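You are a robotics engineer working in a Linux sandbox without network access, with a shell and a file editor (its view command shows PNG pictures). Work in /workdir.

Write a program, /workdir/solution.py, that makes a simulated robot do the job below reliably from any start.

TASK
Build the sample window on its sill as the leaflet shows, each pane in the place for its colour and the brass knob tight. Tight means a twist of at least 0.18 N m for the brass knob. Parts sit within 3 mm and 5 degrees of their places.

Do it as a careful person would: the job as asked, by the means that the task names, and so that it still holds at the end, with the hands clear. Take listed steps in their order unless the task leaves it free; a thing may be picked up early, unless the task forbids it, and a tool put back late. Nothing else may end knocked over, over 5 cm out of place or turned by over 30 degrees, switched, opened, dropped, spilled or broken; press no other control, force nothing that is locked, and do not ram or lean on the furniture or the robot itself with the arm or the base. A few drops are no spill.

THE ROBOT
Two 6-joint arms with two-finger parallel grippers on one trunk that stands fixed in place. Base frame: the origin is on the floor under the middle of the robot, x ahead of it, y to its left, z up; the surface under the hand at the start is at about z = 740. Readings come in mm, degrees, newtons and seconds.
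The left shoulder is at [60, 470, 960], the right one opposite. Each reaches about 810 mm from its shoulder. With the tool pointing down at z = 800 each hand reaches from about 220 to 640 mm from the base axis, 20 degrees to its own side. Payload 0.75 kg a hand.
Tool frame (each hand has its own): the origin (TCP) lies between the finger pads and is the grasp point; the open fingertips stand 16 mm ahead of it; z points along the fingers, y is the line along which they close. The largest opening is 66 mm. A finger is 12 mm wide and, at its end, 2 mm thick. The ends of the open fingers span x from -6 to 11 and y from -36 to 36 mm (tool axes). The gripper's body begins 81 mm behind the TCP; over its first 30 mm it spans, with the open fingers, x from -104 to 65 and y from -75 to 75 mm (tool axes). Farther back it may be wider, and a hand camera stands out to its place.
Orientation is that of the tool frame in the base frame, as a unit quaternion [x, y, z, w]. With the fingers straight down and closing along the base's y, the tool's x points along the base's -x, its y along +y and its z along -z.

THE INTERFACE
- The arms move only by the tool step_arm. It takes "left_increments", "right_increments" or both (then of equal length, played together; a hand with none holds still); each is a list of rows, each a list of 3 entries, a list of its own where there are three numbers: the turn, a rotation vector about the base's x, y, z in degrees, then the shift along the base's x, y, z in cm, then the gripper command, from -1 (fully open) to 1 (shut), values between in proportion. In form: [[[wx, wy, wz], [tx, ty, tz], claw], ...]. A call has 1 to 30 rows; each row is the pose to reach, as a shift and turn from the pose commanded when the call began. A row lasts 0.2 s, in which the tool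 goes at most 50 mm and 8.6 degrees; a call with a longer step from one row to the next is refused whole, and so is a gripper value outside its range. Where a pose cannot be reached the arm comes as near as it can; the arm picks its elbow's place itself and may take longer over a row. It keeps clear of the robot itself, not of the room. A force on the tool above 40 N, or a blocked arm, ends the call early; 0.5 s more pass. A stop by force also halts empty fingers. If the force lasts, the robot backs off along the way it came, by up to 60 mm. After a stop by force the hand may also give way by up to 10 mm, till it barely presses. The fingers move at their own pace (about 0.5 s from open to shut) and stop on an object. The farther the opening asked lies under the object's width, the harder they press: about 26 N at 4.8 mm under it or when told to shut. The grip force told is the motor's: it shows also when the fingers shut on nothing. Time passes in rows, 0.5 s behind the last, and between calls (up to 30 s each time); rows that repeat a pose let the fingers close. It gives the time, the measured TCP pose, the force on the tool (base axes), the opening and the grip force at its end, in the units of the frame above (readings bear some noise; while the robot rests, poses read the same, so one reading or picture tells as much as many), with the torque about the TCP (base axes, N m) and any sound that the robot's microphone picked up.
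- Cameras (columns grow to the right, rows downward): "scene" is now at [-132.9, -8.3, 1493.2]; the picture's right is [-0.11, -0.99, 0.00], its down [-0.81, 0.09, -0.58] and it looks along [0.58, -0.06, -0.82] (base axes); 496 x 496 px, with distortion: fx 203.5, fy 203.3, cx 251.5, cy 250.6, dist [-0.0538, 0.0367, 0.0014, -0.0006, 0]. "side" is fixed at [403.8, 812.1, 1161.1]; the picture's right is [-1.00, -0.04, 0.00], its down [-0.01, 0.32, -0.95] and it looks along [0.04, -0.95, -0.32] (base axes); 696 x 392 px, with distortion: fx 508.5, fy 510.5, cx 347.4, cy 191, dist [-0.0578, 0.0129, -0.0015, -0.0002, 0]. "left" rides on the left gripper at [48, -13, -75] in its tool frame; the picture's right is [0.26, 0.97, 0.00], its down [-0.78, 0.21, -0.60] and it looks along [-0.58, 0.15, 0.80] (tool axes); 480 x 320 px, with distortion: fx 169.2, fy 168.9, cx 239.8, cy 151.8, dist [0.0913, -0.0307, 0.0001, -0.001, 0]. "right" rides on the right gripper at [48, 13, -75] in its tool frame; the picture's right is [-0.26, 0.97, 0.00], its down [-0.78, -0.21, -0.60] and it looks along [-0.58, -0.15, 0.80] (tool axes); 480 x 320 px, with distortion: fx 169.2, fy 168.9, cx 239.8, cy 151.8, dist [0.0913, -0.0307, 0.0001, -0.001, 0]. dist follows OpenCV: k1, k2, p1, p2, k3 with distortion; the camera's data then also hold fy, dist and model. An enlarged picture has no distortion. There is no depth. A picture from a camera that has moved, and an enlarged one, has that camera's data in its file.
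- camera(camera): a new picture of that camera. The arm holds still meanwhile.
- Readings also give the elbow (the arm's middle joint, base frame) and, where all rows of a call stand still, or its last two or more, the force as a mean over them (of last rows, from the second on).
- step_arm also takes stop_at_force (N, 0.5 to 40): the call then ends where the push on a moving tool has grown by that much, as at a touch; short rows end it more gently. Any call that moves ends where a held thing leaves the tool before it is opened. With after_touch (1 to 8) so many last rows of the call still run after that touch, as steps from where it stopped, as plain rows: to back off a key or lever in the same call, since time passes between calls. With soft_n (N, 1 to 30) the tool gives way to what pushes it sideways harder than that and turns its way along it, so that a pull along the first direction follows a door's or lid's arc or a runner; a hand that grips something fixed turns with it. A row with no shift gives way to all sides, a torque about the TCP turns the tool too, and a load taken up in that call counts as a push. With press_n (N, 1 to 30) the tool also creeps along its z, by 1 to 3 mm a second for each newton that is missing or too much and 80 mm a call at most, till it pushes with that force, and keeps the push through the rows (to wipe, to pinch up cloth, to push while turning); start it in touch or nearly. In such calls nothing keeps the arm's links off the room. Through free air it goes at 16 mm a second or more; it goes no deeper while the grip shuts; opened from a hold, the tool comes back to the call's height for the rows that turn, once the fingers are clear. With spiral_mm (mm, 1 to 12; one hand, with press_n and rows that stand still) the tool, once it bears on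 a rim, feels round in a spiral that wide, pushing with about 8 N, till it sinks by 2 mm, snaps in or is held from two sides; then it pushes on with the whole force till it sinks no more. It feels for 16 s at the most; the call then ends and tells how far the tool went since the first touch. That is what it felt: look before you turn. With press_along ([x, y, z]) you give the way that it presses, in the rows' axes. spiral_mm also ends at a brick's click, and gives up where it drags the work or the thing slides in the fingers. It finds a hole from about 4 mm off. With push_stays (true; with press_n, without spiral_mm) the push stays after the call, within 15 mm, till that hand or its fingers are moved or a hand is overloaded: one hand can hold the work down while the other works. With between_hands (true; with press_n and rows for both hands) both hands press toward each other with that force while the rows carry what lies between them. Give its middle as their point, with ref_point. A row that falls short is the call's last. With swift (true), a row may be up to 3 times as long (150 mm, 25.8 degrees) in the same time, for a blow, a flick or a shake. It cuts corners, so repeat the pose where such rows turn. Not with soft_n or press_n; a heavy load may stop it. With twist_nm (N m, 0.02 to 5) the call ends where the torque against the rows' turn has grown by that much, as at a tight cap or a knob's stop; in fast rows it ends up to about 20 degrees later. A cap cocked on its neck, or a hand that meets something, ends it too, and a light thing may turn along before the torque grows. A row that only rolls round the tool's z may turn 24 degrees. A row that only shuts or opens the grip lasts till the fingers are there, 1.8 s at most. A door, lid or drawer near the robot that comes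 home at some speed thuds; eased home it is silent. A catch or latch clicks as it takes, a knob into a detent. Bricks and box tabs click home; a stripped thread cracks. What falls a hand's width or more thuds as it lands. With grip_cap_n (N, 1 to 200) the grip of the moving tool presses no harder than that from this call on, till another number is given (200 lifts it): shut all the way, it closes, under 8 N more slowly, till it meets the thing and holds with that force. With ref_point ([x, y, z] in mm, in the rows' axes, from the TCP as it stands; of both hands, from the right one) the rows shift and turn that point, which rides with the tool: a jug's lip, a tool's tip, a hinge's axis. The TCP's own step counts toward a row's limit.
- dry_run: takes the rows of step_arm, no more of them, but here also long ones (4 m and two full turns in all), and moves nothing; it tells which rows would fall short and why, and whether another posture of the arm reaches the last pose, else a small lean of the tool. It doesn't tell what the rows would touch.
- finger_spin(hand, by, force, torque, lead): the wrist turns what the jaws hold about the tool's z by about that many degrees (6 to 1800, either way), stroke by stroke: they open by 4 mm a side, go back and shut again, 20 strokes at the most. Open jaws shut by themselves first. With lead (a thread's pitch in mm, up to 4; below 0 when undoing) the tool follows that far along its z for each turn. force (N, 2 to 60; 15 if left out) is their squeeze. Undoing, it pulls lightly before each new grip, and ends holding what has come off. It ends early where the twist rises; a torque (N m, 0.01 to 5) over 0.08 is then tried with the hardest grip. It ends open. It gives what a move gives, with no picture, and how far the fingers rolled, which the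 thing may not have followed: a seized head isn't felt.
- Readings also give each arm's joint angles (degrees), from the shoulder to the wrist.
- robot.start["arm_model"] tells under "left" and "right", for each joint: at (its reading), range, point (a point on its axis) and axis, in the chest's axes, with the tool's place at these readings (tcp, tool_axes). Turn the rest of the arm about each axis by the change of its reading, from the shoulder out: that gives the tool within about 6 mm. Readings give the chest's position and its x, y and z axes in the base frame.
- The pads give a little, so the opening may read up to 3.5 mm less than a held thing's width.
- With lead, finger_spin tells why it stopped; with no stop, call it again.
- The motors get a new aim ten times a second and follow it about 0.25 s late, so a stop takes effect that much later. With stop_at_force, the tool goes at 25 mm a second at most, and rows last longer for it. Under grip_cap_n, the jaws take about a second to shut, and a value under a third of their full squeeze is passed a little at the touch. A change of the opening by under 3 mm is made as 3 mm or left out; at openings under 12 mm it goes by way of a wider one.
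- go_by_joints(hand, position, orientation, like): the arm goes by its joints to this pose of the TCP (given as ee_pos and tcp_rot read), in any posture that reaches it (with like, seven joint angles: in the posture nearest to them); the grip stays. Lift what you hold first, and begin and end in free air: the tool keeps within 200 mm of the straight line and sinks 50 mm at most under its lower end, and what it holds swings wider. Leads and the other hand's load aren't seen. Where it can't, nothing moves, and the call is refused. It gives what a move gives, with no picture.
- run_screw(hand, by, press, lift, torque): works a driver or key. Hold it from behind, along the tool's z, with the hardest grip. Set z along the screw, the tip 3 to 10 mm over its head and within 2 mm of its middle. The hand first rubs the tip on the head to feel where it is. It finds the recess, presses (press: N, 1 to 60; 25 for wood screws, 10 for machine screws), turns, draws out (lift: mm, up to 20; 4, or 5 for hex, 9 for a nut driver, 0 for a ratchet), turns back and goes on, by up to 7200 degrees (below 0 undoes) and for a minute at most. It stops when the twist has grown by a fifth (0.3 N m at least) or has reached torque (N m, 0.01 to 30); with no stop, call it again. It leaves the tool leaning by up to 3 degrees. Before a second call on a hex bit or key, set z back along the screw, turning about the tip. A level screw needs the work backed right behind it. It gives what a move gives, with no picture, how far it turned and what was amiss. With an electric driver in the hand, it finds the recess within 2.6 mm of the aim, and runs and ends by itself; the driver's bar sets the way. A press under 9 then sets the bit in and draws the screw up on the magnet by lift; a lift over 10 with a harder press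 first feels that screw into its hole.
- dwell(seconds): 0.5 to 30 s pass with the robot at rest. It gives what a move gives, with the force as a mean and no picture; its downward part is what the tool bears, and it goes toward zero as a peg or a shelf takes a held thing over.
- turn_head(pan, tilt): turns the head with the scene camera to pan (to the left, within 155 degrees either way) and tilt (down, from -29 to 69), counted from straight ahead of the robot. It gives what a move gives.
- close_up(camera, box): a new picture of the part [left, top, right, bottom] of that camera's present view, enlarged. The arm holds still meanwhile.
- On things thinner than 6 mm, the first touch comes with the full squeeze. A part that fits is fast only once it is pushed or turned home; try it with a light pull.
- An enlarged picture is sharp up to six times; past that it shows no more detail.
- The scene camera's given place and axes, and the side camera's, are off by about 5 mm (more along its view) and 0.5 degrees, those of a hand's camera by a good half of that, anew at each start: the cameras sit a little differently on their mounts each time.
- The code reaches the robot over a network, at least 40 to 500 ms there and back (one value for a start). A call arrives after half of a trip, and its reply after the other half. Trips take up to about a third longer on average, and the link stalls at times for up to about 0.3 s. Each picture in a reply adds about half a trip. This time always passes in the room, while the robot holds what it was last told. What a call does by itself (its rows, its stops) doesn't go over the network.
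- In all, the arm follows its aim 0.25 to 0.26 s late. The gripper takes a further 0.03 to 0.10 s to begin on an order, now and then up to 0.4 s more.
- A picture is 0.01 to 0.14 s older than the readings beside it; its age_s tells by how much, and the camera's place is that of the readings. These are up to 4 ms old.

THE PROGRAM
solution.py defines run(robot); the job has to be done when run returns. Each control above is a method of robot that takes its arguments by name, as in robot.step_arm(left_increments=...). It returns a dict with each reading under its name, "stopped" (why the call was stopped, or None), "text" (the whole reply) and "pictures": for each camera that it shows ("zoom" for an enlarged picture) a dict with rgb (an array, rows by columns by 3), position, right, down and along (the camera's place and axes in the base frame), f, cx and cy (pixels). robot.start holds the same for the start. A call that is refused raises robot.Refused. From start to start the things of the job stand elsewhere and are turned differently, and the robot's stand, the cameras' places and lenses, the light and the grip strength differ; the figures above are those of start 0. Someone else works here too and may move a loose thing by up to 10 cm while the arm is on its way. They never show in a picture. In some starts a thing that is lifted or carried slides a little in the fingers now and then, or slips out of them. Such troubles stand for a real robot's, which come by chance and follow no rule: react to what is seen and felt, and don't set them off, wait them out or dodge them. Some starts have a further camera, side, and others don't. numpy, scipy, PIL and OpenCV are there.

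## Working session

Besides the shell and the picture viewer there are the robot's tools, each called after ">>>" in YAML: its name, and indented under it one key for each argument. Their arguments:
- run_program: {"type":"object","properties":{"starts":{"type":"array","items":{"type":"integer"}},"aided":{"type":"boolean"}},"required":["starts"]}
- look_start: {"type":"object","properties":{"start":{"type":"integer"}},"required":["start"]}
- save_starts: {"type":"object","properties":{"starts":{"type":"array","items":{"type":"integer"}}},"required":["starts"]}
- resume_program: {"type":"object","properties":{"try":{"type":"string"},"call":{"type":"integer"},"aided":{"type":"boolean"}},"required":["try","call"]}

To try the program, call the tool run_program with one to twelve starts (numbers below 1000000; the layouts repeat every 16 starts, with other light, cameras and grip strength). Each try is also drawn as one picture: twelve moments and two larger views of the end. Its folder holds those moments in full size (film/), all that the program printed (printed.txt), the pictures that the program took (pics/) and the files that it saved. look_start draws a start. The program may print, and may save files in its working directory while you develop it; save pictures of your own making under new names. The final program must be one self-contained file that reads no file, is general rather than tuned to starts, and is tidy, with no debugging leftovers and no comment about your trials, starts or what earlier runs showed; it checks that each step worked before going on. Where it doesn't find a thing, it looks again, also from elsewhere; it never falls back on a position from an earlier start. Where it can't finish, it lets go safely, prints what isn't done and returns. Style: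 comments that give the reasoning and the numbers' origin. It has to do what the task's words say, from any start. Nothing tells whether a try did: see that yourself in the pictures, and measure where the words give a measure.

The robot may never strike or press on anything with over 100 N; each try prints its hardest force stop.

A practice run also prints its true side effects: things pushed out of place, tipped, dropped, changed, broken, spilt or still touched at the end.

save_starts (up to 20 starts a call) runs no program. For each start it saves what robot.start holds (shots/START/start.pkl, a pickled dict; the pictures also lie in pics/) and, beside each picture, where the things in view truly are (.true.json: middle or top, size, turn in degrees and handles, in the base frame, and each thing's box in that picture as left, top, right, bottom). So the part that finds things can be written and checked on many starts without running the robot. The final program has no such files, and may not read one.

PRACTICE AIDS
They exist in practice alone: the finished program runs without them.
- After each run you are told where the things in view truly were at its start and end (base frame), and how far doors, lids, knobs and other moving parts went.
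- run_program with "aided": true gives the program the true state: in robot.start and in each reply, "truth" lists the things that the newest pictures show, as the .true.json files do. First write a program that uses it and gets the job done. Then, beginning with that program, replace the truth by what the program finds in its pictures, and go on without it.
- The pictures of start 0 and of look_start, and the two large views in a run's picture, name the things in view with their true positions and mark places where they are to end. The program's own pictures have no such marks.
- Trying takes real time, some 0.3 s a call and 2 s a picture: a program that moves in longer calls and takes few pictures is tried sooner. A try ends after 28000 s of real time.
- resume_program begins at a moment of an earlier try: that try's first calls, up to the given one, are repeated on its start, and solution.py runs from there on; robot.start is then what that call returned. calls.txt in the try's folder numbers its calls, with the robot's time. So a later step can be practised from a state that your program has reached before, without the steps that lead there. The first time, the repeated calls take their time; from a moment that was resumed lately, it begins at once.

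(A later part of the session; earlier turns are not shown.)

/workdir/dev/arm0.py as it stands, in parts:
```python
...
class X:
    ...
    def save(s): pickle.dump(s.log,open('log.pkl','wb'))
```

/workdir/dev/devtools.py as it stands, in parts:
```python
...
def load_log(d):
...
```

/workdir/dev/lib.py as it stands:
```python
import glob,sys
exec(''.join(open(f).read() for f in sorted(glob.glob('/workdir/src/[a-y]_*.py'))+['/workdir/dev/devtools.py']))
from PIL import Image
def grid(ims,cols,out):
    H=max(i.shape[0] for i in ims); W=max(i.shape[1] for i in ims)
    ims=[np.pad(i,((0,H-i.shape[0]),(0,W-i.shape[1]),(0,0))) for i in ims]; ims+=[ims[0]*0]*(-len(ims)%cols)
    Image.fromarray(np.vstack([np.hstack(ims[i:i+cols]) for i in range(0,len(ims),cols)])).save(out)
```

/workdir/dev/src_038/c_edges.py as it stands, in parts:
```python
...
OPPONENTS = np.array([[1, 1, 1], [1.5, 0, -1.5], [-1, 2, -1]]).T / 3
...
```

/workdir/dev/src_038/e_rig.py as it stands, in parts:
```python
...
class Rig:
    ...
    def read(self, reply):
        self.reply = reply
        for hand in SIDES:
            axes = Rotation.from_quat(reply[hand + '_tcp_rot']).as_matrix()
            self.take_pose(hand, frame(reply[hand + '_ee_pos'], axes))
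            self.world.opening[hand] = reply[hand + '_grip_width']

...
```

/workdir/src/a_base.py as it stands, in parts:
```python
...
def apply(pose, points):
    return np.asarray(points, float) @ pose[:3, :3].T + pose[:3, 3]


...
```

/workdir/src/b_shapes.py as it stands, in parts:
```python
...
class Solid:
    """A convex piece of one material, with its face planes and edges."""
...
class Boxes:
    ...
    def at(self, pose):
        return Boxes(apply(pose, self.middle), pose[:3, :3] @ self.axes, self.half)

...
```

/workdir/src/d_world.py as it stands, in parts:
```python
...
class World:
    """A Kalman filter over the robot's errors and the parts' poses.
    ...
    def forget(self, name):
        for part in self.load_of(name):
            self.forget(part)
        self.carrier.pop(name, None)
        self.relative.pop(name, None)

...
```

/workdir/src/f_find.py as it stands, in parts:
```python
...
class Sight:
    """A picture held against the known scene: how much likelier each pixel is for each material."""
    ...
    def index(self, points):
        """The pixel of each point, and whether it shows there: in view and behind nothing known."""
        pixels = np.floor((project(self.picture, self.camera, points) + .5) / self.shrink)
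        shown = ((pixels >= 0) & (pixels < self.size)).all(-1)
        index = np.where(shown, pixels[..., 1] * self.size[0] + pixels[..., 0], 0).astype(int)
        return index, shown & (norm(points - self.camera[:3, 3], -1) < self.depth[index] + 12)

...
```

>>> run_program:
  starts: [112,116,118,121,124]
  aided: true

```text
start 112: the program ran to its end; ended at 417 s after 123 calls; force stops 0; side effects: none; picture: runs/039_start112/film.png
truly, at the start (base frame, mm): window stile middle [646.0, 276.0, 837.0], turned -80.0 degrees; window mullion middle [577.0, 264.0, 845.0], turned -80.0 degrees; window stile middle [508.0, 252.0, 837.0], turned 100.0 degrees; frosted pane middle [563.0, -293.0, 781.0], turned -88.0 degrees; bronze pane middle [463.0, -296.0, 781.0], turned -88.0 degrees; tinted pane middle [613.0, -291.0, 781.0], turned -88.0 degrees; solar pane middle [513.0, -294.0, 781.0], turned -88.0 degrees; glazing bar middle [359.0, 83.0, 748.0], turned -92.0 degrees; glazing bar middle [336.0, -92.0, 748.0], turned -134.0 degrees; head rail middle [427.0, -16.0, 749.0], turned -96.0 degrees; brass knob middle [412.0, 176.0, 752.0], turned 57.0 degrees; window sill middle [525.0, -10.0, 755.0], turned -90.0 degrees; pane block middle [538.0, -294.0, 750.0], turned -88.0 degrees
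truly, at the end (base frame, mm): window stile middle [646.0, 276.0, 837.0], turned -80.0 degrees; window mullion middle [577.0, 264.0, 845.0], turned -80.0 degrees; window stile middle [508.0, 252.0, 837.0], turned 100.0 degrees; frosted pane middle [563.0, -293.0, 781.0], turned -88.0 degrees; bronze pane middle [350.0, -387.0, 742.0], turned 69.0 degrees; tinted pane middle [613.0, -291.0, 781.0], turned -88.0 degrees; solar pane middle [513.0, -294.0, 781.0], turned -88.0 degrees; glazing bar middle [359.0, 83.0, 748.0], turned -92.0 degrees; glazing bar middle [336.0, -92.0, 748.0], turned -134.0 degrees; head rail middle [427.0, -16.0, 749.0], turned -96.0 degrees; brass knob middle [412.0, 176.0, 752.0], turned 57.0 degrees; pane block middle [538.0, -294.0, 750.0], turned -88.0 degrees

start 116: the program ran to its end; ended at 323 s after 101 calls; force stops 0; side effects: none; picture: runs/039_start116/film.png
truly, at the start (base frame, mm): window stile middle [496.0, 308.0, 837.0], turned -82.0 degrees; window mullion middle [427.0, 298.0, 845.0], turned -82.0 degrees; window stile middle [358.0, 289.0, 837.0], turned 98.0 degrees; frosted pane middle [441.0, -285.0, 781.0], turned -89.0 degrees; bronze pane middle [341.0, -286.0, 781.0], turned -89.0 degrees; tinted pane middle [491.0, -284.0, 781.0], turned -89.0 degrees; solar pane middle [391.0, -286.0, 781.0], turned -89.0 degrees; glazing bar middle [315.0, 415.0, 748.0], turned -7.0 degrees; glazing bar middle [362.0, -162.0, 748.0], turned 180.0 degrees; head rail middle [300.0, 27.0, 749.0], turned -93.0 degrees; brass knob middle [538.0, 20.0, 752.0], turned 44.0 degrees; post block middle [427.0, 298.0, 754.0], turned -82.0 degrees; window sill middle [425.0, 40.0, 755.0], turned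 -90.0 degrees; pane block middle [416.0, -285.0, 750.0], turned -89.0 degrees; leaflet middle [712.0, -64.0, 873.0], turned -78.0 degrees
truly, at the end (base frame, mm): window stile middle [496.0, 308.0, 837.0], turned -82.0 degrees; window mullion middle [427.0, 298.0, 845.0], turned -82.0 degrees; window stile middle [358.0, 289.0, 837.0], turned 98.0 degrees; frosted pane middle [441.0, -285.0, 781.0], turned -89.0 degrees; bronze pane middle [343.0, -286.0, 781.0], turned -89.0 degrees; tinted pane middle [491.0, -284.0, 781.0], turned -89.0 degrees; solar pane middle [391.0, -286.0, 781.0], turned -89.0 degrees; glazing bar middle [315.0, 415.0, 748.0], turned -7.0 degrees; glazing bar middle [362.0, -162.0, 748.0], turned 180.0 degrees; head rail middle [300.0, 27.0, 749.0], turned -93.0 degrees; brass knob middle [538.0, 20.0, 752.0], turned 44.0 degrees; post block middle [427.0, 298.0, 754.0], turned -82.0 degrees; pane block middle [416.0, -285.0, 750.0], turned -89.0 degrees

start 118: the program ran to its end; ended at 359 s after 101 calls; force stops 0; side effects: none; picture: runs/039_start118/film.png
truly, at the start (base frame, mm): window stile middle [462.0, 373.0, 837.0], turned -72.0 degrees; window mullion middle [395.0, 352.0, 845.0], turned -72.0 degrees; window stile middle [329.0, 331.0, 837.0], turned 108.0 degrees; frosted pane middle [399.0, -254.0, 781.0], turned -90.0 degrees; bronze pane middle [299.0, -254.0, 781.0], turned -90.0 degrees; tinted pane middle [449.0, -254.0, 781.0], turned -90.0 degrees; solar pane middle [349.0, -254.0, 781.0], turned -90.0 degrees; glazing bar middle [229.0, 68.0, 748.0], turned 78.0 degrees; glazing bar middle [322.0, -133.0, 748.0], turned 23.0 degrees; head rail middle [311.0, 98.0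, 749.0], turned -94.0 degrees; brass knob middle [551.0, 77.0, 752.0], turned 95.0 degrees; pane block middle [374.0, -254.0, 750.0], turned -90.0 degrees; window sill middle [425.0, 90.0, 755.0], turned -90.0 degrees; post block middle [395.0, 352.0, 754.0], turned -72.0 degrees
truly, at the end (base frame, mm): window stile middle [462.0, 373.0, 837.0], turned -72.0 degrees; window mullion middle [395.0, 352.0, 845.0], turned -72.0 degrees; window stile middle [329.0, 331.0, 837.0], turned 108.0 degrees; frosted pane middle [400.0, -254.0, 781.0], turned -90.0 degrees; bronze pane middle [314.0, -396.0, 742.0], turned 72.0 degrees; tinted pane middle [450.0, -254.0, 781.0], turned -90.0 degrees; solar pane middle [350.0, -254.0, 781.0], turned -90.0 degrees; glazing bar middle [229.0, 68.0, 748.0], turned 78.0 degrees; glazing bar middle [322.0, -133.0, 748.0], turned 23.0 degrees; head rail middle [311.0, 98.0, 749.0], turned -94.0 degrees; brass knob middle [551.0, 77.0, 752.0], turned 95.0 degrees; post block middle [395.0, 352.0, 754.0], turned -72.0 degrees; pane block middle [375.0, -254.0, 750.0], turned -90.0 degrees

start 121: the program ran to its end; ended at 258 s after 85 calls; force stops 0; side effects: none; picture: runs/039_start121/film.png
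truly, at the start (base frame, mm): window stile middle [505.0, 191.0, 837.0], turned -103.0 degrees; window mullion middle [436.0, 206.0, 845.0], turned -103.0 degrees; window stile middle [368.0, 222.0, 837.0], turned 77.0 degrees; frosted pane middle [623.0, -443.0, 781.0], turned -67.0 degrees; bronze pane middle [531.0, -483.0, 781.0], turned -67.0 degrees; tinted pane middle [669.0, -423.0, 781.0], turned -67.0 degrees; solar pane middle [577.0, -463.0, 781.0], turned -67.0 degrees; glazing bar middle [629.0, -88.0, 748.0], turned 98.0 degrees; glazing bar middle [438.0, -549.0, 748.0], turned -83.0 degrees; head rail middle [410.0, -112.0, 749.0], turned -99.0 degrees; brass knob middle [392.0, -370.0, 752.0], turned 35.0 degrees; pane block middle [600.0, -453.0, 750.0], turned -67.0 degrees; post block middle [436.0, 206.0, 754.0], turned -103.0 degrees
truly, at the end (base frame, mm): window stile middle [505.0, 191.0, 837.0], turned -103.0 degrees; window mullion middle [436.0, 206.0, 845.0], turned -103.0 degrees; window stile middle [368.0, 222.0, 837.0], turned 77.0 degrees; frosted pane middle [623.0, -443.0, 781.0], turned -67.0 degrees; bronze pane middle [531.0, -485.0, 781.0], turned -67.0 degrees; tinted pane middle [669.0, -423.0, 781.0], turned -67.0 degrees; solar pane middle [577.0, -463.0, 781.0], turned -67.0 degrees; glazing bar middle [629.0, -88.0, 748.0], turned 98.0 degrees; glazing bar middle [438.0, -549.0, 748.0], turned -83.0 degrees; head rail middle [410.0, -112.0, 749.0], turned -99.0 degrees; brass knob middle [392.0, -370.0, 752.0], turned 35.0 degrees; post block middle [436.0, 206.0, 754.0], turned -103.0 degrees; pane block middle [600.0, -453.0, 750.0], turned -67.0 degrees

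start 124: the program ran to its end; ended at 569 s after 152 calls; force stops 0; side effects: none; picture: runs/039_start124/film.png
truly, at the start (base frame, mm): window stile middle [726.0, 315.0, 837.0], turned -112.0 degrees; window mullion middle [661.0, 342.0, 845.0], turned -112.0 degrees; window stile middle [597.0, 368.0, 837.0], turned 68.0 degrees; frosted pane middle [612.0, -246.0, 781.0], turned -57.0 degrees; bronze pane middle [528.0, -301.0, 781.0], turned -57.0 degrees; tinted pane middle [654.0, -219.0, 781.0], turned -57.0 degrees; solar pane middle [570.0, -274.0, 781.0], turned -57.0 degrees; glazing bar middle [395.0, 82.0, 748.0], turned 143.0 degrees; glazing bar middle [397.0, -151.0, 748.0], turned 24.0 degrees; head rail middle [480.0, 85.0, 749.0], turned -92.0 degrees; brass knob middle [393.0, -22.0, 752.0], turned 153.0 degrees; pane block middle [591.0, -260.0, 750.0], turned -57.0 degrees; window sill middle [575.0, 40.0, 755.0], turned -90.0 degrees
truly, at the end (base frame, mm): window stile middle [726.0, 315.0, 837.0], turned -112.0 degrees; window mullion middle [661.0, 342.0, 845.0], turned -112.0 degrees; window stile middle [597.0, 368.0, 837.0], turned 68.0 degrees; frosted pane middle [612.0, -246.0, 781.0], turned -57.0 degrees; bronze pane middle [384.0, -362.0, 742.0], turned -29.0 degrees; tinted pane middle [654.0, -219.0, 781.0], turned -57.0 degrees; solar pane middle [570.0, -274.0, 781.0], turned -57.0 degrees; glazing bar middle [395.0, 82.0, 748.0], turned 143.0 degrees; glazing bar middle [397.0, -151.0, 748.0], turned 24.0 degrees; head rail middle [480.0, 85.0, 749.0], turned -92.0 degrees; brass knob middle [393.0, -22.0, 752.0], turned 153.0 degrees
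```

```bash
cd /workdir; for s in 112 116 118 121 124; do echo "=== $s"; grep -v -E "^  look|search|reconsider|lock|groove|^$" runs/039_start$s/printed.txt | cut -c1-260 | head -50; done
```

```text
=== 112
   width 3.8 33.2 off [-0.17  0.05  0.17 -0.19 -0.14 -0.11]
DROP 5 (array([ 345.63, -383.46,  813.34]), 'yaw 62', 'flat 0.657')
FOUND (array([ 958.17, -527.83,  769.44]), 'yaw 92', 'flat 0.838') [([350.0, -387.0, 742.0], 69.0, 90)]
== fallen (call 108, 298 s)
   brink 258.0 -660.0 [ 40  40  40  40  40  40  34 -20 -40 -40 -40 -40 -40] 40.0 -36.96774193548387
drag bronze [[958, -527], [563, -593], [300, -638]] None
drag bronze [[958, -527], [711, -569], [464, -610], [300, -638]] None
drag bronze [[958, -527], [711, -569], [464, -610], [300, -638]] None
Setback no route
drag bronze [[992, -535], [732, -573], [473, -612], [300, -638]] None
Setback no route
=== 116
   width 3.9 31.9 off [ 0.86  0.31 -0.59  0.04  0.26 -0.  ]
DROP 1999 (array([ 346.79, -287.57,  830.62]), 'yaw 91', 'flat 0.015')
FOUND (array([ 894.54, -479.45,  784.78]), 'yaw 69', 'flat 0.882') [([343.0, -286.0, 781.0], -89.0, 4)]
== fallen (call 90, 232 s)
   brink 165.0 -609.0 [ 40  40  40  40  40  40  28 -30 -40 -40 -40 -40 -40] 40.0 -38.142857142857146
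drag bronze [[894, -479], [531, -548], [290, -595]] None
drag bronze [[894, -479], [656, -519], [418, -560], [260, -587]] None
drag bronze [[894, -479], [656, -519], [418, -560], [260, -587]] None
Setback no route
drag bronze [[896, -479], [657, -519], [419, -560], [260, -587]] None
Setback no route
=== 118
   width 4.0 22.9 off [ 0.49  0.65 -0.12  0.12  0.16 -0.15]
DROP 77 (array([ 306.57, -395.9 ,  814.26]), 'yaw 59', 'flat 0.723')
FOUND (array([ 899.39, -424.89,  781.02]), 'yaw 68', 'flat 0.685') [([314.0, -396.0, 742.0], 72.0, 90)]
== fallen (call 90, 261 s)
   brink 165.0 -560.0 [ 40  40  40  40  40  40  34 -34 -40 -40 -40 -40 -40] 40.0 -37.41935483870968
drag bronze [[899, -424], [260, -546]] None
drag bronze [[899, -424], [659, -467], [419, -509], [260, -538]] None
drag bronze [[899, -424], [659, -467], [419, -509], [260, -538]] None
Setback no route
drag bronze [[898, -550], [659, -546], [419, -541], [260, -538]] None
Setback no route
=== 121
   SHIFTED bronze 0.49 0.65 [ 1.2   0.78 -0.59 -0.36  0.89  0.07]
   width 3.9 32.8 off [-0.1  -0.49 -0.61  0.1   0.09  0.11]
DROP 1999 (array([ 538.81, -482.36,  827.83]), 'yaw 114', 'flat 0.014')
FOUND (array([ 247.61, -623.  ,  741.89]), 'yaw 90', 'flat 1.000') [([531.0, -485.0, 781.0], -67.0, 0)]
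== fallen (call 76, 167 s)
   brink 165.0 -757.0 [ 40  40  40  40  40  36   2 -38 -40 -40 -40 -40 -40] 39.92982456140351 -38.166666666666664
Setback no route
Setback no route
=== 124
   SHIFTED bronze 0.48 0.63 [ 0.8   0.6  -0.1  -1.54 -0.57 -0.08]
   width 3.9 31.8 off [ 0.41 -0.73 -0.76 -0.04  0.3   0.13]
DROP 3 (array([ 396.59, -342.49,  815.81]), 'yaw 150', 'flat 0.588')
FOUND (array([1041.11, -512.54,  781.97]), 'yaw 40', 'flat 0.668') [([384.0, -362.0, 742.0], -29.0, 90)]
== fallen (call 141, 473 s)
   brink 298.0 -607.0 [ 40  40  40  40  40  40  36 -36 -40 -40 -40 -40 -40] 40.0 -38.18181818181818
drag bronze [[1041, -512], [620, -556], [340, -584]] None
drag bronze [[1041, -512], [778, -539], [515, -566], [340, -584]] None
drag bronze [[1041, -512], [778, -539], [515, -566], [340, -584]] None
Setback no route
drag bronze [[1021, -499], [765, -531], [510, -563], [340, -585]] None
Setback no route
```

```bash
cd /workdir; for s in 112 118 124; do echo "=== $s"; sed -n '/^DROP/,/^FOUND/p' runs/039_start$s/printed.txt | cut -c1-200 | head -40; done; ls runs/039_start112 | tr '\n' ' '; sed -n 1,34p src/f_find.py
```

```text
=== 112
DROP 5 (array([ 345.63, -383.46,  813.34]), 'yaw 62', 'flat 0.657')
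  look 35 (#74) 0.1s s s s blue 50 0.53, far stile 79 0.92, first bar 68 0.90, frosted 53 0.64, green 48 0.79, knob 54 0.87, mullion 92 0.86, near stile 100 0.89, pane block 293 0.65, post block 392 0
   search sill 6.0 0.34
  look 36 (#74) 0.3s s s s blue 50 0.53, far stile 79 0.92, first bar 66 0.90, frosted 53 0.64, green 48 0.78, knob 54 0.85, mullion 92 0.86, near stile 100 0.89, pane block 293 0.65, post block 392 0
  look 37 (#74) 0.1s s s s blue 50 0.53, far stile 79 0.92, first bar 66 0.90, frosted 53 0.64, green 48 0.78, knob 54 0.85, mullion 92 0.86, near stile 100 0.89, pane block 292 0.65, post block 392 0
   search pane block 3.8 0.32
  look 38 (#74) 0.2s s s s blue 50 0.55, far stile 79 0.92, first bar 66 0.90, frosted 53 0.62, green 48 0.77, knob 54 0.85, mullion 92 0.86, near stile 100 0.89, pane block 293 0.65, post block 392 0
  look 39 (#74) 0.1s s s s blue 50 0.53, far stile 79 0.92, first bar 66 0.90, frosted 53 0.62, green 48 0.79, knob 54 0.85, mullion 92 0.87, near stile 100 0.89, pane block 293 0.65, post block 392 0
   search post block 4.4 0.25
  look 40 (#74) 0.2s s s s blue 50 0.53, far stile 79 0.90, first bar 66 0.90, frosted 53 0.62, green 48 0.79, knob 54 0.85, mullion 90 0.79, near stile 98 0.87, pane block 293 0.65, post block 387 0.
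  look 41 (#74) 0.1s s s s blue 50 0.53, far stile 79 0.92, first bar 66 0.90, frosted 53 0.62, green 48 0.79, knob 54 0.85, mullion 92 0.85, near stile 100 0.89, pane block 293 0.65, post block 392 0
   search rail 4.5 0.34
  look 42 (#74) 0.3s s s s blue 50 0.53, far stile 79 0.92, first bar 66 0.90, frosted 53 0.62, green 48 0.79, knob 54 0.87, mullion 91 0.85, near stile 100 0.89, pane block 293 0.65, post block 391 0
  look 43 (#74) 0.1s s s s blue 50 0.53, far stile 79 0.92, first bar 66 0.90, frosted 53 0.62, green 48 0.79, knob 54 0.87, mullion 91 0.85, near stile 100 0.89, pane block 293 0.65, post block 391 0
   search first bar 3.8 0.32
  look 44 (#74) 0.2s s s s blue 50 0.53, far stile 79 0.92, first bar 69 0.89, frosted 53 0.62, green 48 0.79, knob 54 0.87, mullion 91 0.85, near stile 100 0.89, pane block 293 0.65, post block 391 0
  look 45 (#74) 0.1s s s s blue 50 0.53, far stile 79 0.92, first bar 66 0.90, frosted 53 0.62, green 48 0.78, knob 54 0.87, mullion 91 0.84, near stile 100 0.89, pane block 293 0.65, post block 391 0
   search second bar 3.7 0.3
  look 46 (#74) 0.2s s s s blue 50 0.53, far stile 79 0.92, first bar 66 0.90, frosted 53 0.62, green 48 0.78, knob 54 0.87, mullion 91 0.84, near stile 100 0.89, pane block 293 0.65, post block 391 0
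  look 47 (#74) 0.1s s s s blue 50 0.53, far stile 79 0.92, first bar 67 0.90, frosted 53 0.62, green 48 0.80, knob 54 0.87, mullion 91 0.84, near stile 100 0.89, pane block 294 0.65, post block 391 0
   search knob 4.9 0.29
  look 48 (#74) 0.2s s s s blue 50 0.53, far stile 79 0.92, first bar 67 0.90, frosted 53 0.62, green 48 0.80, knob 54 0.83, mullion 91 0.84, near stile 100 0.89, pane block 294 0.65, post block 391 0
   reconsider bronze 
   search bronze 0.6 0.13
   search bronze 2.9 0.06
   search bronze 2.7 0.1
   search bronze 1.3 0.24
   search bronze 1.9 0.35
   search bronze 1.5 0.32
  look 49 (#77) 1.0s s s s l r s l r blue 54 0.57, bronze 235 0.35, far stile 178 0.85, first bar 83 0.88, frosted 65 0.65, green 61 0.77, knob 58 0.86, left 97 0.95, mullion 217 0.83, near stile 187 
   reconsider bronze 0.4(235 0.35)
  look 50 (#80) 0.1s l l far stile 37 0.72, first bar 62 0.74, knob 34 0.70, left 100 0.91, mullion 44 0.77, near stile 46 0.77, pane block 3 0.84, post block 166 0.71, rail 29 0.61, sill 116 0.72
   search bronze 1.2 0.13
   search bronze 0.4 0.15
   search bronze 2.9 0.1
   search bronze 1.6 0.29
   search bronze 1.5 0.28
   search bronze 1.7 0.38
  look 51 (#83) 1.1s s s s l l s l r blue 97 0.55, bronze 206 0.44, far stile 116 0.85, first bar 131 0.81, frosted 83 0.64, green 48 0.79, knob 87 0.82, left 103 0.90, mullion 134 0.82, near stile 14
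   reconsider bronze 0.3(206 0.44)
=== 118
DROP 77 (array([ 306.57, -395.9 ,  814.26]), 'yaw 59', 'flat 0.723')
  look 32 (#74) 0.1s s s s blue 61 0.59, far stile 34 0.94, first bar 36 0.71, frosted 38 0.38, green 56 0.56, knob 23 0.90, mullion 51 0.89, near stile 61 0.88, pane block 350 0.57, post block 226 0.
   search sill 6.1 0.35
  look 33 (#74) 0.3s s s s blue 61 0.59, far stile 34 0.94, first bar 36 0.71, frosted 38 0.38, green 56 0.56, knob 24 0.90, mullion 50 0.89, near stile 61 0.88, pane block 356 0.57, post block 225 0.
  look 34 (#74) 0.1s s s s blue 61 0.59, far stile 34 0.94, first bar 36 0.71, frosted 38 0.38, green 56 0.57, knob 24 0.90, mullion 50 0.89, near stile 61 0.88, pane block 354 0.58, post block 225 0.
   search pane block 3.9 0.32
  look 35 (#74) 0.2s s s s blue 58 0.58, far stile 34 0.94, first bar 36 0.71, frosted 36 0.41, green 56 0.59, knob 24 0.90, mullion 50 0.89, near stile 61 0.88, pane block 348 0.62, post block 225 0.
  look 36 (#74) 0.1s s s s blue 61 0.59, far stile 34 0.94, first bar 35 0.73, frosted 38 0.38, green 56 0.57, knob 24 0.90, mullion 49 0.89, near stile 61 0.88, pane block 358 0.59, post block 224 0.
   search post block 3.8 0.26
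  look 37 (#74) 0.3s s s s blue 61 0.60, far stile 34 0.94, first bar 35 0.72, frosted 38 0.38, green 56 0.57, knob 24 0.89, mullion 50 0.89, near stile 61 0.89, pane block 358 0.59, post block 225 0.
  look 38 (#74) 0.1s s s s blue 61 0.60, far stile 34 0.94, first bar 35 0.73, frosted 38 0.38, green 56 0.57, knob 24 0.90, mullion 49 0.88, near stile 61 0.89, pane block 358 0.60, post block 224 0.
   search rail 5.0 0.34
  look 39 (#74) 0.3s s s s blue 61 0.60, far stile 34 0.94, first bar 35 0.75, frosted 38 0.38, green 56 0.57, knob 24 0.86, mullion 50 0.88, near stile 61 0.88, pane block 358 0.60, post block 225 0.
  look 40 (#74) 0.1s s s s blue 61 0.60, far stile 34 0.94, first bar 35 0.75, frosted 38 0.38, green 56 0.57, knob 24 0.86, mullion 50 0.88, near stile 61 0.88, pane block 358 0.60, post block 225 0.
   search second bar 3.7 0.27
  look 41 (#74) 0.3s s s s blue 61 0.60, far stile 34 0.94, first bar 34 0.77, frosted 38 0.38, green 56 0.57, knob 24 0.86, mullion 50 0.88, near stile 61 0.89, pane block 358 0.60, post block 225 0.
  look 42 (#74) 0.1s s s s blue 61 0.60, far stile 34 0.94, first bar 34 0.78, frosted 38 0.38, green 56 0.57, knob 24 0.86, mullion 50 0.88, near stile 61 0.89, pane block 358 0.61, post block 225 0.
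   search first bar 3.4 0.25
  look 43 (#74) 0.2s s s s blue 61 0.60, far stile 34 0.94, first bar 42 0.68, frosted 38 0.38, green 56 0.57, knob 24 0.86, mullion 50 0.88, near stile 61 0.89, pane block 358 0.61, post block 225 0.
  look 44 (#74) 0.1s s s s blue 61 0.61, far stile 34 0.94, first bar 34 0.77, frosted 38 0.38, green 56 0.58, knob 24 0.85, mullion 50 0.88, near stile 61 0.89, pane block 359 0.61, post block 225 0.
   search knob 5.1 0.29
  look 45 (#74) 0.2s s s s blue 61 0.61, far stile 34 0.94, first bar 34 0.77, frosted 38 0.38, green 56 0.58, knob 24 0.82, mullion 50 0.88, near stile 61 0.89, pane block 359 0.61, post block 225 0.
   reconsider bronze 
   search bronze 3.3 0.21
   search bronze 2.9 0.41
   search bronze 2.5 0.42
   search bronze 3.0 0.44
   search bronze 3.2 0.41
   search bronze 3.2 0.41
  look 46 (#77) 1.5s s s s l r s l r blue 87 0.60, bronze 245 0.27, far stile 70 0.92, first bar 55 0.71, frosted 60 0.48, green 79 0.62, knob 33 0.81, left 55 0.93, mullion 89 0.86, near stile 77 0.8
  look 47 (#77) 1.1s s s s l r s l r blue 87 0.60, bronze 251 0.21, far stile 70 0.91, first bar 56 0.70, frosted 60 0.48, green 79 0.62, knob 33 0.81, left 54 0.93, mullion 89 0.86, near stile 77 0.8
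  look 48 (#77) 1.2s s s s l r s l r blue 87 0.60, bronze 240 0.32, far stile 70 0.92, first bar 56 0.70, frosted 60 0.48, green 79 0.62, knob 33 0.81, left 54 0.93, mullion 89 0.86, near stile 77 0.8
   reconsider bronze -0.3(245 0.27) -0.5(251 0.21) 0.2(240 0.32)
  look 49 (#80) 0.1s l l far stile 32 0.93, first bar 7 0.95, knob 26 0.85, left 108 0.91, post block 47 0.91, rail 79 0.83, sill 221 0.82
   search bronze 3.3 0.22
   search bronze 2.3 0.39
   search bronze 2.7 0.44
   search bronze 3.3 0.44
   search bronze 3.1 0.37
   search bronze 3.2 0.43
=== 124
DROP 3 (array([ 396.59, -342.49,  815.81]), 'yaw 150', 'flat 0.588')
  look 36 (#74) 0.1s s s s blue 74 0.57, far stile 102 0.60, first bar 56 0.86, frosted 74 0.55, green 62 0.62, knob 26 0.85, mullion 93 0.64, near stile 53 0.94, pane block 325 0.68, post block 312 0
   search sill 6.5 0.33
  look 37 (#74) 0.3s s s s blue 74 0.56, far stile 102 0.60, first bar 56 0.86, frosted 74 0.55, green 62 0.62, knob 26 0.85, mullion 93 0.64, near stile 53 0.94, pane block 330 0.69, post block 320 0
  look 38 (#74) 0.1s s s s blue 74 0.56, far stile 102 0.60, first bar 56 0.86, frosted 74 0.55, green 62 0.62, knob 26 0.85, mullion 93 0.64, near stile 53 0.95, pane block 328 0.68, post block 313 0
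   search pane block 4.8 0.29
  look 39 (#74) 0.2s s s s blue 74 0.56, far stile 102 0.60, first bar 56 0.86, frosted 74 0.62, green 62 0.62, knob 26 0.85, mullion 93 0.64, near stile 53 0.95, pane block 327 0.68, post block 313 0
  look 40 (#74) 0.1s s s s blue 73 0.57, far stile 102 0.60, first bar 56 0.86, frosted 74 0.55, green 62 0.62, knob 26 0.83, mullion 93 0.64, near stile 53 0.95, pane block 331 0.69, post block 313 0
   search post block 3.9 0.28
  look 41 (#74) 0.2s s s s blue 73 0.57, far stile 100 0.61, first bar 56 0.86, frosted 74 0.55, green 62 0.62, knob 26 0.83, mullion 93 0.63, near stile 53 0.94, pane block 331 0.69, post block 311 0
  look 42 (#74) 0.1s s s s blue 73 0.55, far stile 102 0.60, first bar 56 0.86, frosted 74 0.55, green 62 0.63, knob 25 0.85, mullion 93 0.64, near stile 53 0.95, pane block 332 0.69, post block 313 0
   search rail 4.5 0.34
  look 43 (#74) 0.3s s s s blue 73 0.56, far stile 102 0.60, first bar 56 0.86, frosted 74 0.55, green 62 0.63, knob 25 0.82, mullion 93 0.64, near stile 53 0.95, pane block 332 0.69, post block 313 0
  look 44 (#74) 0.1s s s s blue 73 0.56, far stile 102 0.60, first bar 56 0.86, frosted 74 0.55, green 62 0.63, knob 25 0.82, mullion 93 0.64, near stile 53 0.95, pane block 332 0.69, post block 313 0
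   search first bar 4.2 0.29
  look 45 (#74) 0.2s s s s blue 73 0.56, far stile 102 0.60, first bar 56 0.87, frosted 74 0.55, green 62 0.63, knob 25 0.82, mullion 93 0.64, near stile 53 0.95, pane block 332 0.69, post block 313 0
  look 46 (#74) 0.1s s s s blue 73 0.56, far stile 102 0.60, first bar 56 0.86, frosted 74 0.55, green 62 0.62, knob 25 0.82, mullion 93 0.64, near stile 53 0.95, pane block 332 0.69, post block 313 0
   search second bar 3.6 0.28
  look 47 (#74) 0.2s s s s blue 73 0.56, far stile 102 0.60, first bar 56 0.86, frosted 74 0.55, green 62 0.62, knob 25 0.82, mullion 93 0.64, near stile 53 0.95, pane block 332 0.69, post block 313 0
  look 48 (#74) 0.1s s s s blue 73 0.56, far stile 102 0.60, first bar 56 0.86, frosted 74 0.56, green 62 0.62, knob 25 0.82, mullion 93 0.64, near stile 53 0.95, pane block 332 0.69, post block 313 0
   search knob 5.3 0.3
  look 49 (#74) 0.2s s s s blue 73 0.56, far stile 102 0.60, first bar 56 0.86, frosted 74 0.56, green 62 0.62, knob 25 0.80, mullion 93 0.64, near stile 53 0.95, pane block 332 0.69, post block 313 0
   reconsider bronze 
   search bronze 2.3 0.42
   search bronze 3.5 0.23
   search bronze 3.3 0.24
   search bronze 2.3 0.42
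   search bronze 3.1 0.41
   search bronze 2.9 0.41
  look 50 (#76) 0.5s s s s l r s l blue 74 0.56, bronze 226 0.39, far stile 102 0.60, first bar 71 0.81, frosted 79 0.57, green 71 0.67, knob 29 0.80, left 47 0.87, mullion 96 0.65, near stile 86 0.92
  look 51 (#76) 0.5s s s s l r s l blue 74 0.56, bronze 225 0.34, far stile 102 0.60, first bar 71 0.81, frosted 79 0.57, green 71 0.67, knob 29 0.80, left 47 0.87, mullion 96 0.65, near stile 86 0.92
  look 52 (#76) 0.9s s s s l r s l blue 74 0.56, bronze 225 0.25, far stile 102 0.60, first bar 71 0.81, frosted 79 0.57, green 71 0.67, knob 30 0.81, left 47 0.87, mullion 96 0.65, near stile 86 0.92
  look 53 (#76) 0.7s s s s l r s l blue 74 0.56, bronze 223 0.24, far stile 102 0.60, first bar 71 0.81, frosted 79 0.57, green 71 0.67, knob 29 0.80, left 47 0.87, mullion 96 0.65, near stile 86 0.92
   reconsider bronze 0.3(226 0.39) 0.8(225 0.34) -0.4(225 0.25) -0.2(223 0.24)
  look 54 (#79) 0.2s l l blue 4 0.93, first bar 122 0.80, left 90 0.91, mullion 4 0.32, near stile 34 0.85, pane block 9 0.83, post block 64 0.82, rail 55 0.84, sill 145 0.78
   search bronze 1.5 0.39
   search bronze 2.9 0.24
   search bronze 2.8 0.24
   search bronze 3.3 0.4
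   search bronze 2.7 0.39
calls.txt film film.png log.pkl look000.jpg look001.jpg look002.jpg look003.jpg look004.jpg look005.jpg look006.jpg look007.jpg look008.jpg look009.jpg look010.jpg look011.jpg look012.jpg look013.jpg look014.jpg look015.jpg look016.jpg look017.jpg look018.jpg look019.jpg look020.jpg look021.jpg look022.jpg look023.jpg look024.jpg look025.jpg look026.jpg look027.jpg look028.jpg look029.jpg look030.jpg look031.jpg look032.jpg look033.jpg look034.jpg look035.jpg look036.jpg look037.jpg look038.jpg look039.jpg look040.jpg look041.jpg look042.jpg look043.jpg look044.jpg look045.jpg look046.jpg look047.jpg look048.jpg look049.jpg look050.jpg look051.jpg look052.jpg look053.jpg look054.jpg look055.jpg look056.jpg look057.jpg look058.jpg look059.jpg look060.jpg look061.jpg look062.jpg look063.jpg look064.jpg look065.jpg look066.jpg look067.jpg look068.jpg look069.jpg look070.jpg look071.jpg look072.jpg look073.jpg look074.jpg look075.jpg look076.jpg look077.jpg look078.jpg look079.jpg look080.jpg look081.jpg look082.jpg look083.jpg look084.jpg look085.jpg look086.jpg look087.jpg looks.pkl pics printed.txt solution.py state_fallen.pkl # ---------------------------------------------------------------- finding things

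# Each material's colour against the table's, as in OPPONENTS: mean and spread of its lit and of
# its shaded faces, measured in pictures under different lights.
TONES = {'table': [((0, 0, 0), (.12, .015, .012)), ((-.3, .01, 0), (.25, .03, .02))],
         'white': [((.55, .03, .015), (.15, .03, .02)), ((-.05, .06, .01), (.3, .025, .015)),
                   ((.55, -.08, .07), (.15, .05, .04))],  # overexposed under warm light
         'wood': [((-.07, .32, .03), (.15, .04, .02)), ((-.7, .29, .02), (.25, .05, .025))],
         'brass': [((-.1, .35, .125), (.4, .07, .03))], 'red': [((-.4, .45, -.25), (.45, .12, .06))],
         'bronze': [((-.35, .3, .03), (.15, .12, .025))], 'green': [((-.22, .08, .18), (.15, .12, .03))],
         'blue': [((-.15, -.18, -.06), (.13, .1, .03))], 'frosted': [((.33, .025, 0), (.1, .025, .015))],
         'dark': [((-1, .1, .01), (.45, .15, .03))],
         'bore': [((-1.7, .6, .07), (.4, .25, .08)), ((-1, 1, .3), (.4, .25, .1))]}
TONES['glass'] = [mode for tint in OPACITY for mode in TONES[tint]]
ANY_TONE = .1  # density of a colour that belongs to none of them (print, glints, edges)
BARE = 6.5     # log odds for the table of a colour within 2.5 of its spreads
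# Heights of the things' origins over the table as they stand on it.
STANDING = {'leaflet': 0, 'level': 0, 'sill': 30, 'post block': 28, 'pane block': 20, 'rail': 9, 'bar': 8, 'knob': 0}
SLOTS = {'post block': [frame((0, y, 0)) for y in (-70, 0, 70)],
         'pane block': [frame((0, y, 21)) for y in (-75, -25, 25, 75)]}
LOADS = {'post block': ('near stile', 'mullion', 'far stile'), 'pane block': tuple(OPACITY)}
# What is seen of the pane block is mostly its panes, in any order; the posts differ by their pins.
GUISES = {**SHAPES, 'leaflet': [loft([(pm(210), (-96, -95), 0), (pm(210), (73, 74), 245)], 'white')],
          'post block': SHAPES['post block'] + [box(pm(13), pm(12, y), (0, POST), 'white') for y in (-70, 0, 70)],
          'pane block': [box(pm(65), (-100, -75), (-20, 0), 'wood')]
          + [box(pm(55), pm(2.5, y), (0, 57), 'glass') for y in (-75, -25, 25, 75)]
          + [box(pm(5, x), (-75, 100), (-20, 0), 'wood') for x in (-60, 60)]}
MARKS = {**SHAPES, 'stile': SHAPES['stile'][3:4], 'mullion': SHAPES['mullion'][3:4]}
# The sides on which a fallen part's colours are looked for, and the turns of it that only its edges tell apart.
FALLS = {'knob': turns('x', 0), 'bar': turns('x', 0), 'rail': turns('x', 0), 'stile': turns('y', 90, -90),
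         'mullion': turns('y', 90, -90), **{tint: turns('x', 90, 45, -45) for tint in OPACITY}}
SPINS = {'stile': turns('z', 90, 180, 270), 'mullion': turns('z', 90),
         'bar': turns('x', 90), 'rail': turns('x', 90, 180, 270)}
```

```bash
cd /workdir; python3 - <<'E'
exec(open('/workdir/dev/lib.py').read())
ims=[]
for s,k in ((112,49),(118,46),(124,50)):
    L=load_log('runs/039_start%d'%s); p=L['looks'][k]['pictures']
    ims+=[p[2]['rgb'],p[4]['rgb'],p[5]['rgb']]
grid(ims,3,'/tmp/a.png')
E
python3 -c "
from PIL import Image
Image.open('/workdir/runs/039_start112/look087.jpg').resize((1400,350)).save('/tmp/b.png')"
```

```text
(no output)
```

View /tmp/a.png

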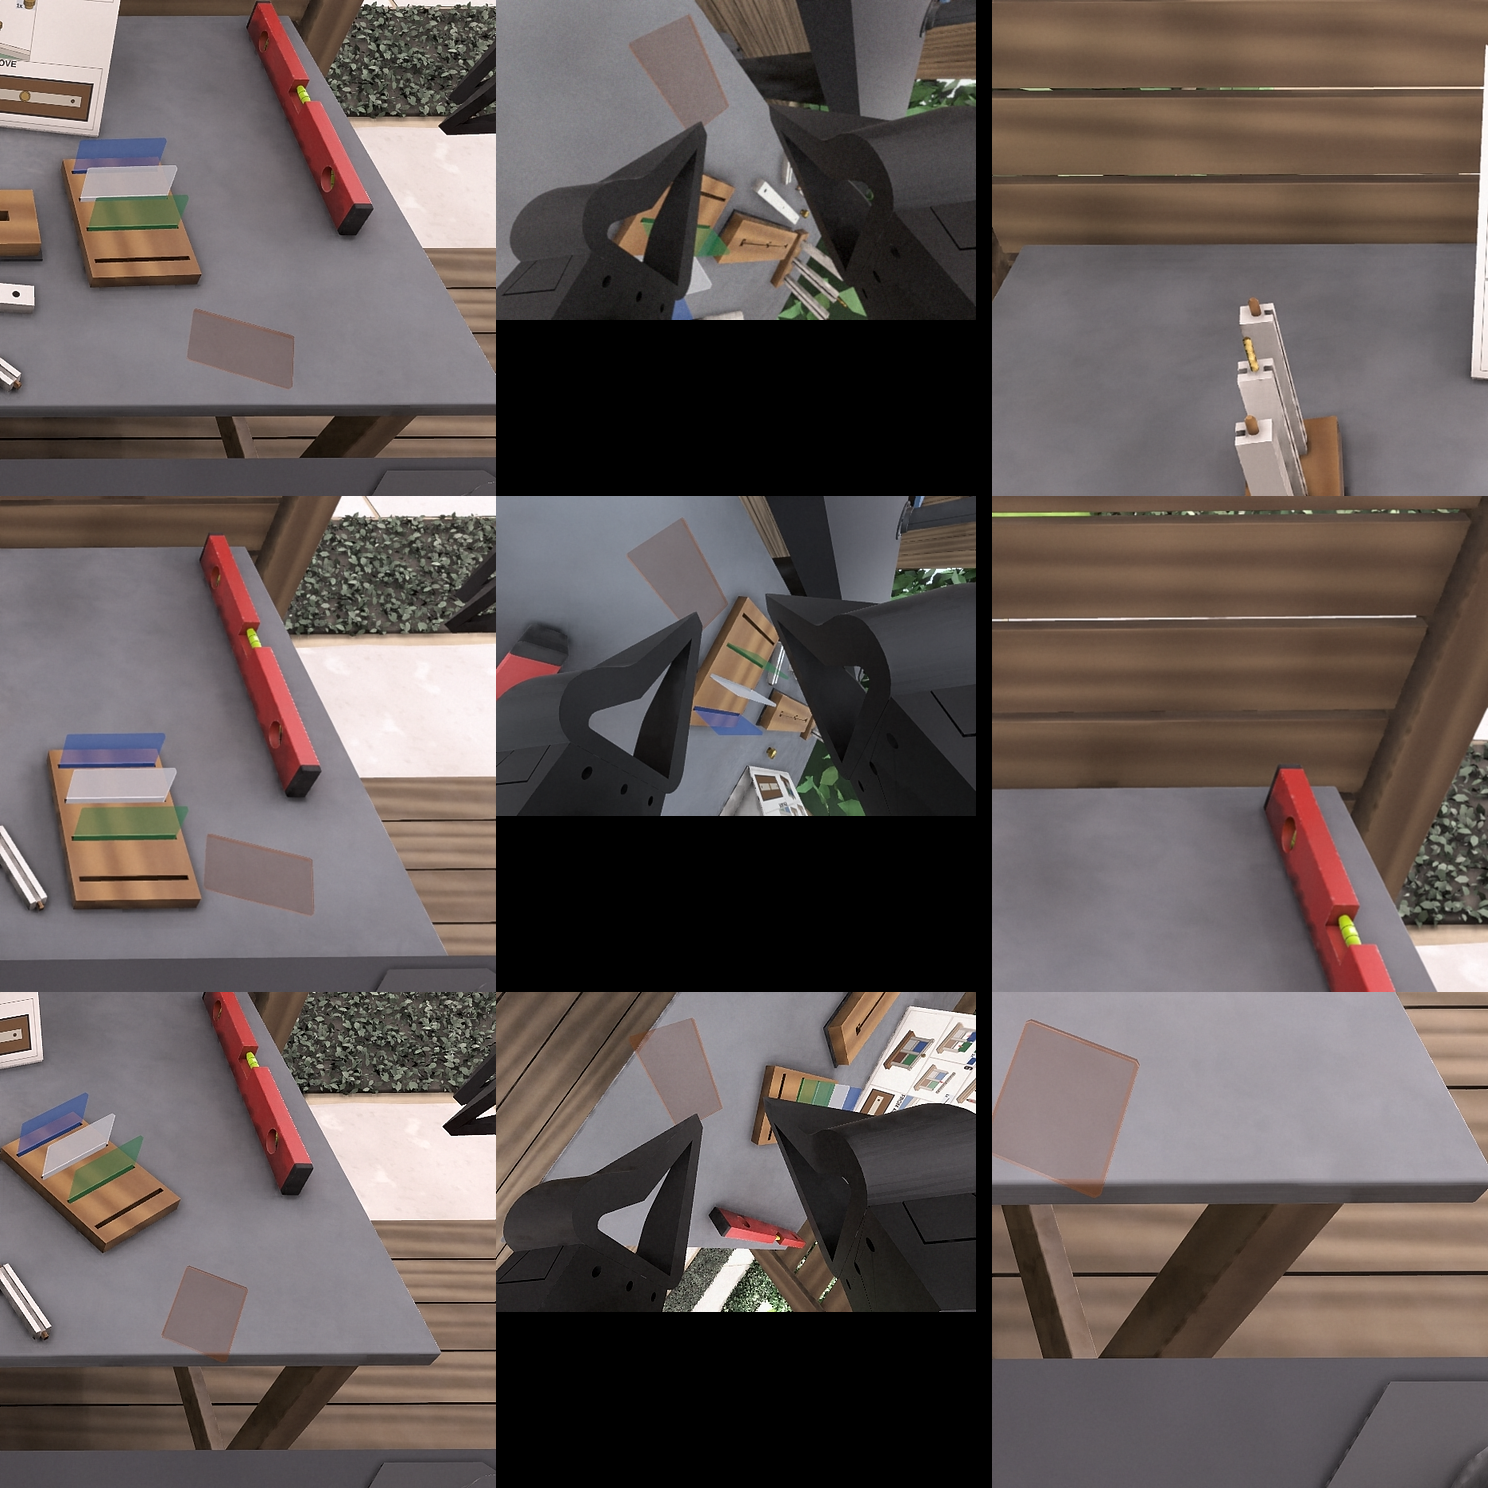

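```bash
cd /workdir; grep -n -E "OPACITY|OPPONENTS|COLOURS" src/[a-e]_*.py | head; sed -n 1,12p src/b_shapes.py; sed -n 1,186p src/c_edges.py | grep -n -i -E "opac|glass|tint" ; python3 - <<'E'
exec(open('/workdir/dev/lib.py').read())
for s,k,tr in ((112,49,(350,-387,69)),(118,46,(314,-396,72)),(124,50,(384,-362,-29))):
    L=load_log('runs/039_start%d'%s); lk=L['looks'][k]; w=World(); b=dict(lk['before']); b['table']=Solid(b['table'],'table'); vars(w).update(b); w.forget('bronze')
    pts=apply(at(tr[0],tr[1],745,tr[2]),[(x,y,0) for x in range(-40,41,10) for y in range(-24,25,8)])
    for p in lk['pictures'][:6]:
        sg=Sight(w,p,False); i,sh=sg.index(pts)
        if sh.sum()<20 or not sg.usable: continue
        small=cv2.resize(p['rgb'].astype(np.float32),tuple(sg.size.tolist()),interpolation=cv2.INTER_AREA); t=np.log(small.reshape(-1,3)+6)@OPPONENTS
        ring=apply(at(tr[0],tr[1],740,tr[2]),[(x,y,0) for x in range(-40,41,10) for y in (-50,50)]); j,sj=sg.index(ring)
        off=np.median(t[:,0]-sg.brightness)
        print(s,p['camera'],'rel ring',np.median(t[i[sh]],0)-np.median(t[j[sj]],0),'bright',np.median(sg.brightness[i[sh]]),'sd',t[i[sh]].std(0)*10,'rgb',np.median(small.reshape(-1,3)[i[sh]],0),np.median(small.reshape(-1,3)[j[sj]],0))
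E
```

```text
src/b_shapes.py:5:COLOURS = {'table': (105, 103, 105), 'wood': (160, 110, 68), 'white': (215, 207, 203),
src/b_shapes.py:10:OPACITY = {'bronze': .5, 'green': .5, 'frosted': .75, 'blue': .55}
src/b_shapes.py:80:for tint in OPACITY:
src/c_edges.py:36:        entry, layer = entries.max(1), int(solid.stuff in OPACITY)
src/c_edges.py:41:    colours = np.array([COLOURS[s.stuff] for _, _, s in scene] + [COLOURS['unknown']], float)
src/c_edges.py:42:    cover = (np.array([OPACITY.get(s.stuff, 1) for _, _, s in scene] + [0])[piece[1]] * glass)[:, None]
src/c_edges.py:105:OPPONENTS = np.array([[1, 1, 1], [1.5, 0, -1.5], [-1, 2, -1]]).T / 3
src/c_edges.py:121:    step = (log[:, 5:-1] + log[:, 6:] - log[:, 1:-5] - log[:, :-6]) / 2 @ OPPONENTS
src/c_edges.py:122:    expected = (edges['step'] @ OPPONENTS)[:, None]
src/d_world.py:11:         'rail': 'rail', 'knob': 'knob', 'leaflet': 'leaflet', 'level': 'level', **{tint: tint for tint in OPACITY}}
# ---------------------------------------------------------------- shapes

TABLE = 740  # height of the table's top, from the robot's description
# Rough colours under even light; only the steps between neighbouring colours are compared.
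COLOURS = {'table': (105, 103, 105), 'wood': (160, 110, 68), 'white': (215, 207, 203),
           'dark': (42, 42, 45), 'hole': (70, 45, 28), 'brass': (190, 150, 60), 'bore': (45, 25, 10),
           'robot': (45, 43, 43), 'finger': (40, 38, 38), 'unknown': (120, 115, 105),
           'bronze': (120, 65, 40), 'green': (50, 140, 70), 'frosted': (205, 200, 205),
           'blue': (50, 85, 180), 'red': (180, 48, 50)}
OPACITY = {'bronze': .5, 'green': .5, 'frosted': .75, 'blue': .55}


36:        entry, layer = entries.max(1), int(solid.stuff in OPACITY)
40:    glass = depth[1] < depth[0]
42:    cover = (np.array([OPACITY.get(s.stuff, 1) for _, _, s in scene] + [0])[piece[1]] * glass)[:, None]
44:    first = glass.astype(int), np.arange(count)
112 scene rel ring [-0.16  0.07 -0.02] bright -0.10725863774617483 sd [0.1  0.03 0.03] rgb [123.25 108.   107.75] [134.5  129.5  135.25]
112 right rel ring [-0.16  0.07 -0.01] bright -0.07430601119995117 sd [0.44 0.07 0.09] rgb [131. 117. 116.] [142. 141. 146.]
118 scene rel ring [-0.14  0.07 -0.02] bright -0.0590655008951817 sd [0.16 0.03 0.03] rgb [131.   115.   115.75] [139.62 135.25 142.75]
118 right rel ring [-0.13  0.07 -0.01] bright -0.11194276809692383 sd [0.13 0.04 0.04] rgb [118. 111. 114.] [124. 129. 140.]
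124 scene rel ring [-0.15  0.07 -0.02] bright -0.07087055842081735 sd [0.13 0.04 0.03] rgb [128.  112.5 113.5] [139.62 134.88 141.38]
124 right rel ring [-0.12  0.06 -0.02] bright -0.06018749872843454 sd [0.23 0.06 0.05] rgb [140. 126. 126.] [147.  145.5 151. ]
124 scene rel ring [-0.15  0.06 -0.02] bright -0.13304678599039654 sd [0.15 0.04 0.03] rgb [151.25 134.5  135.  ] [165.   159.25 167.25]
```

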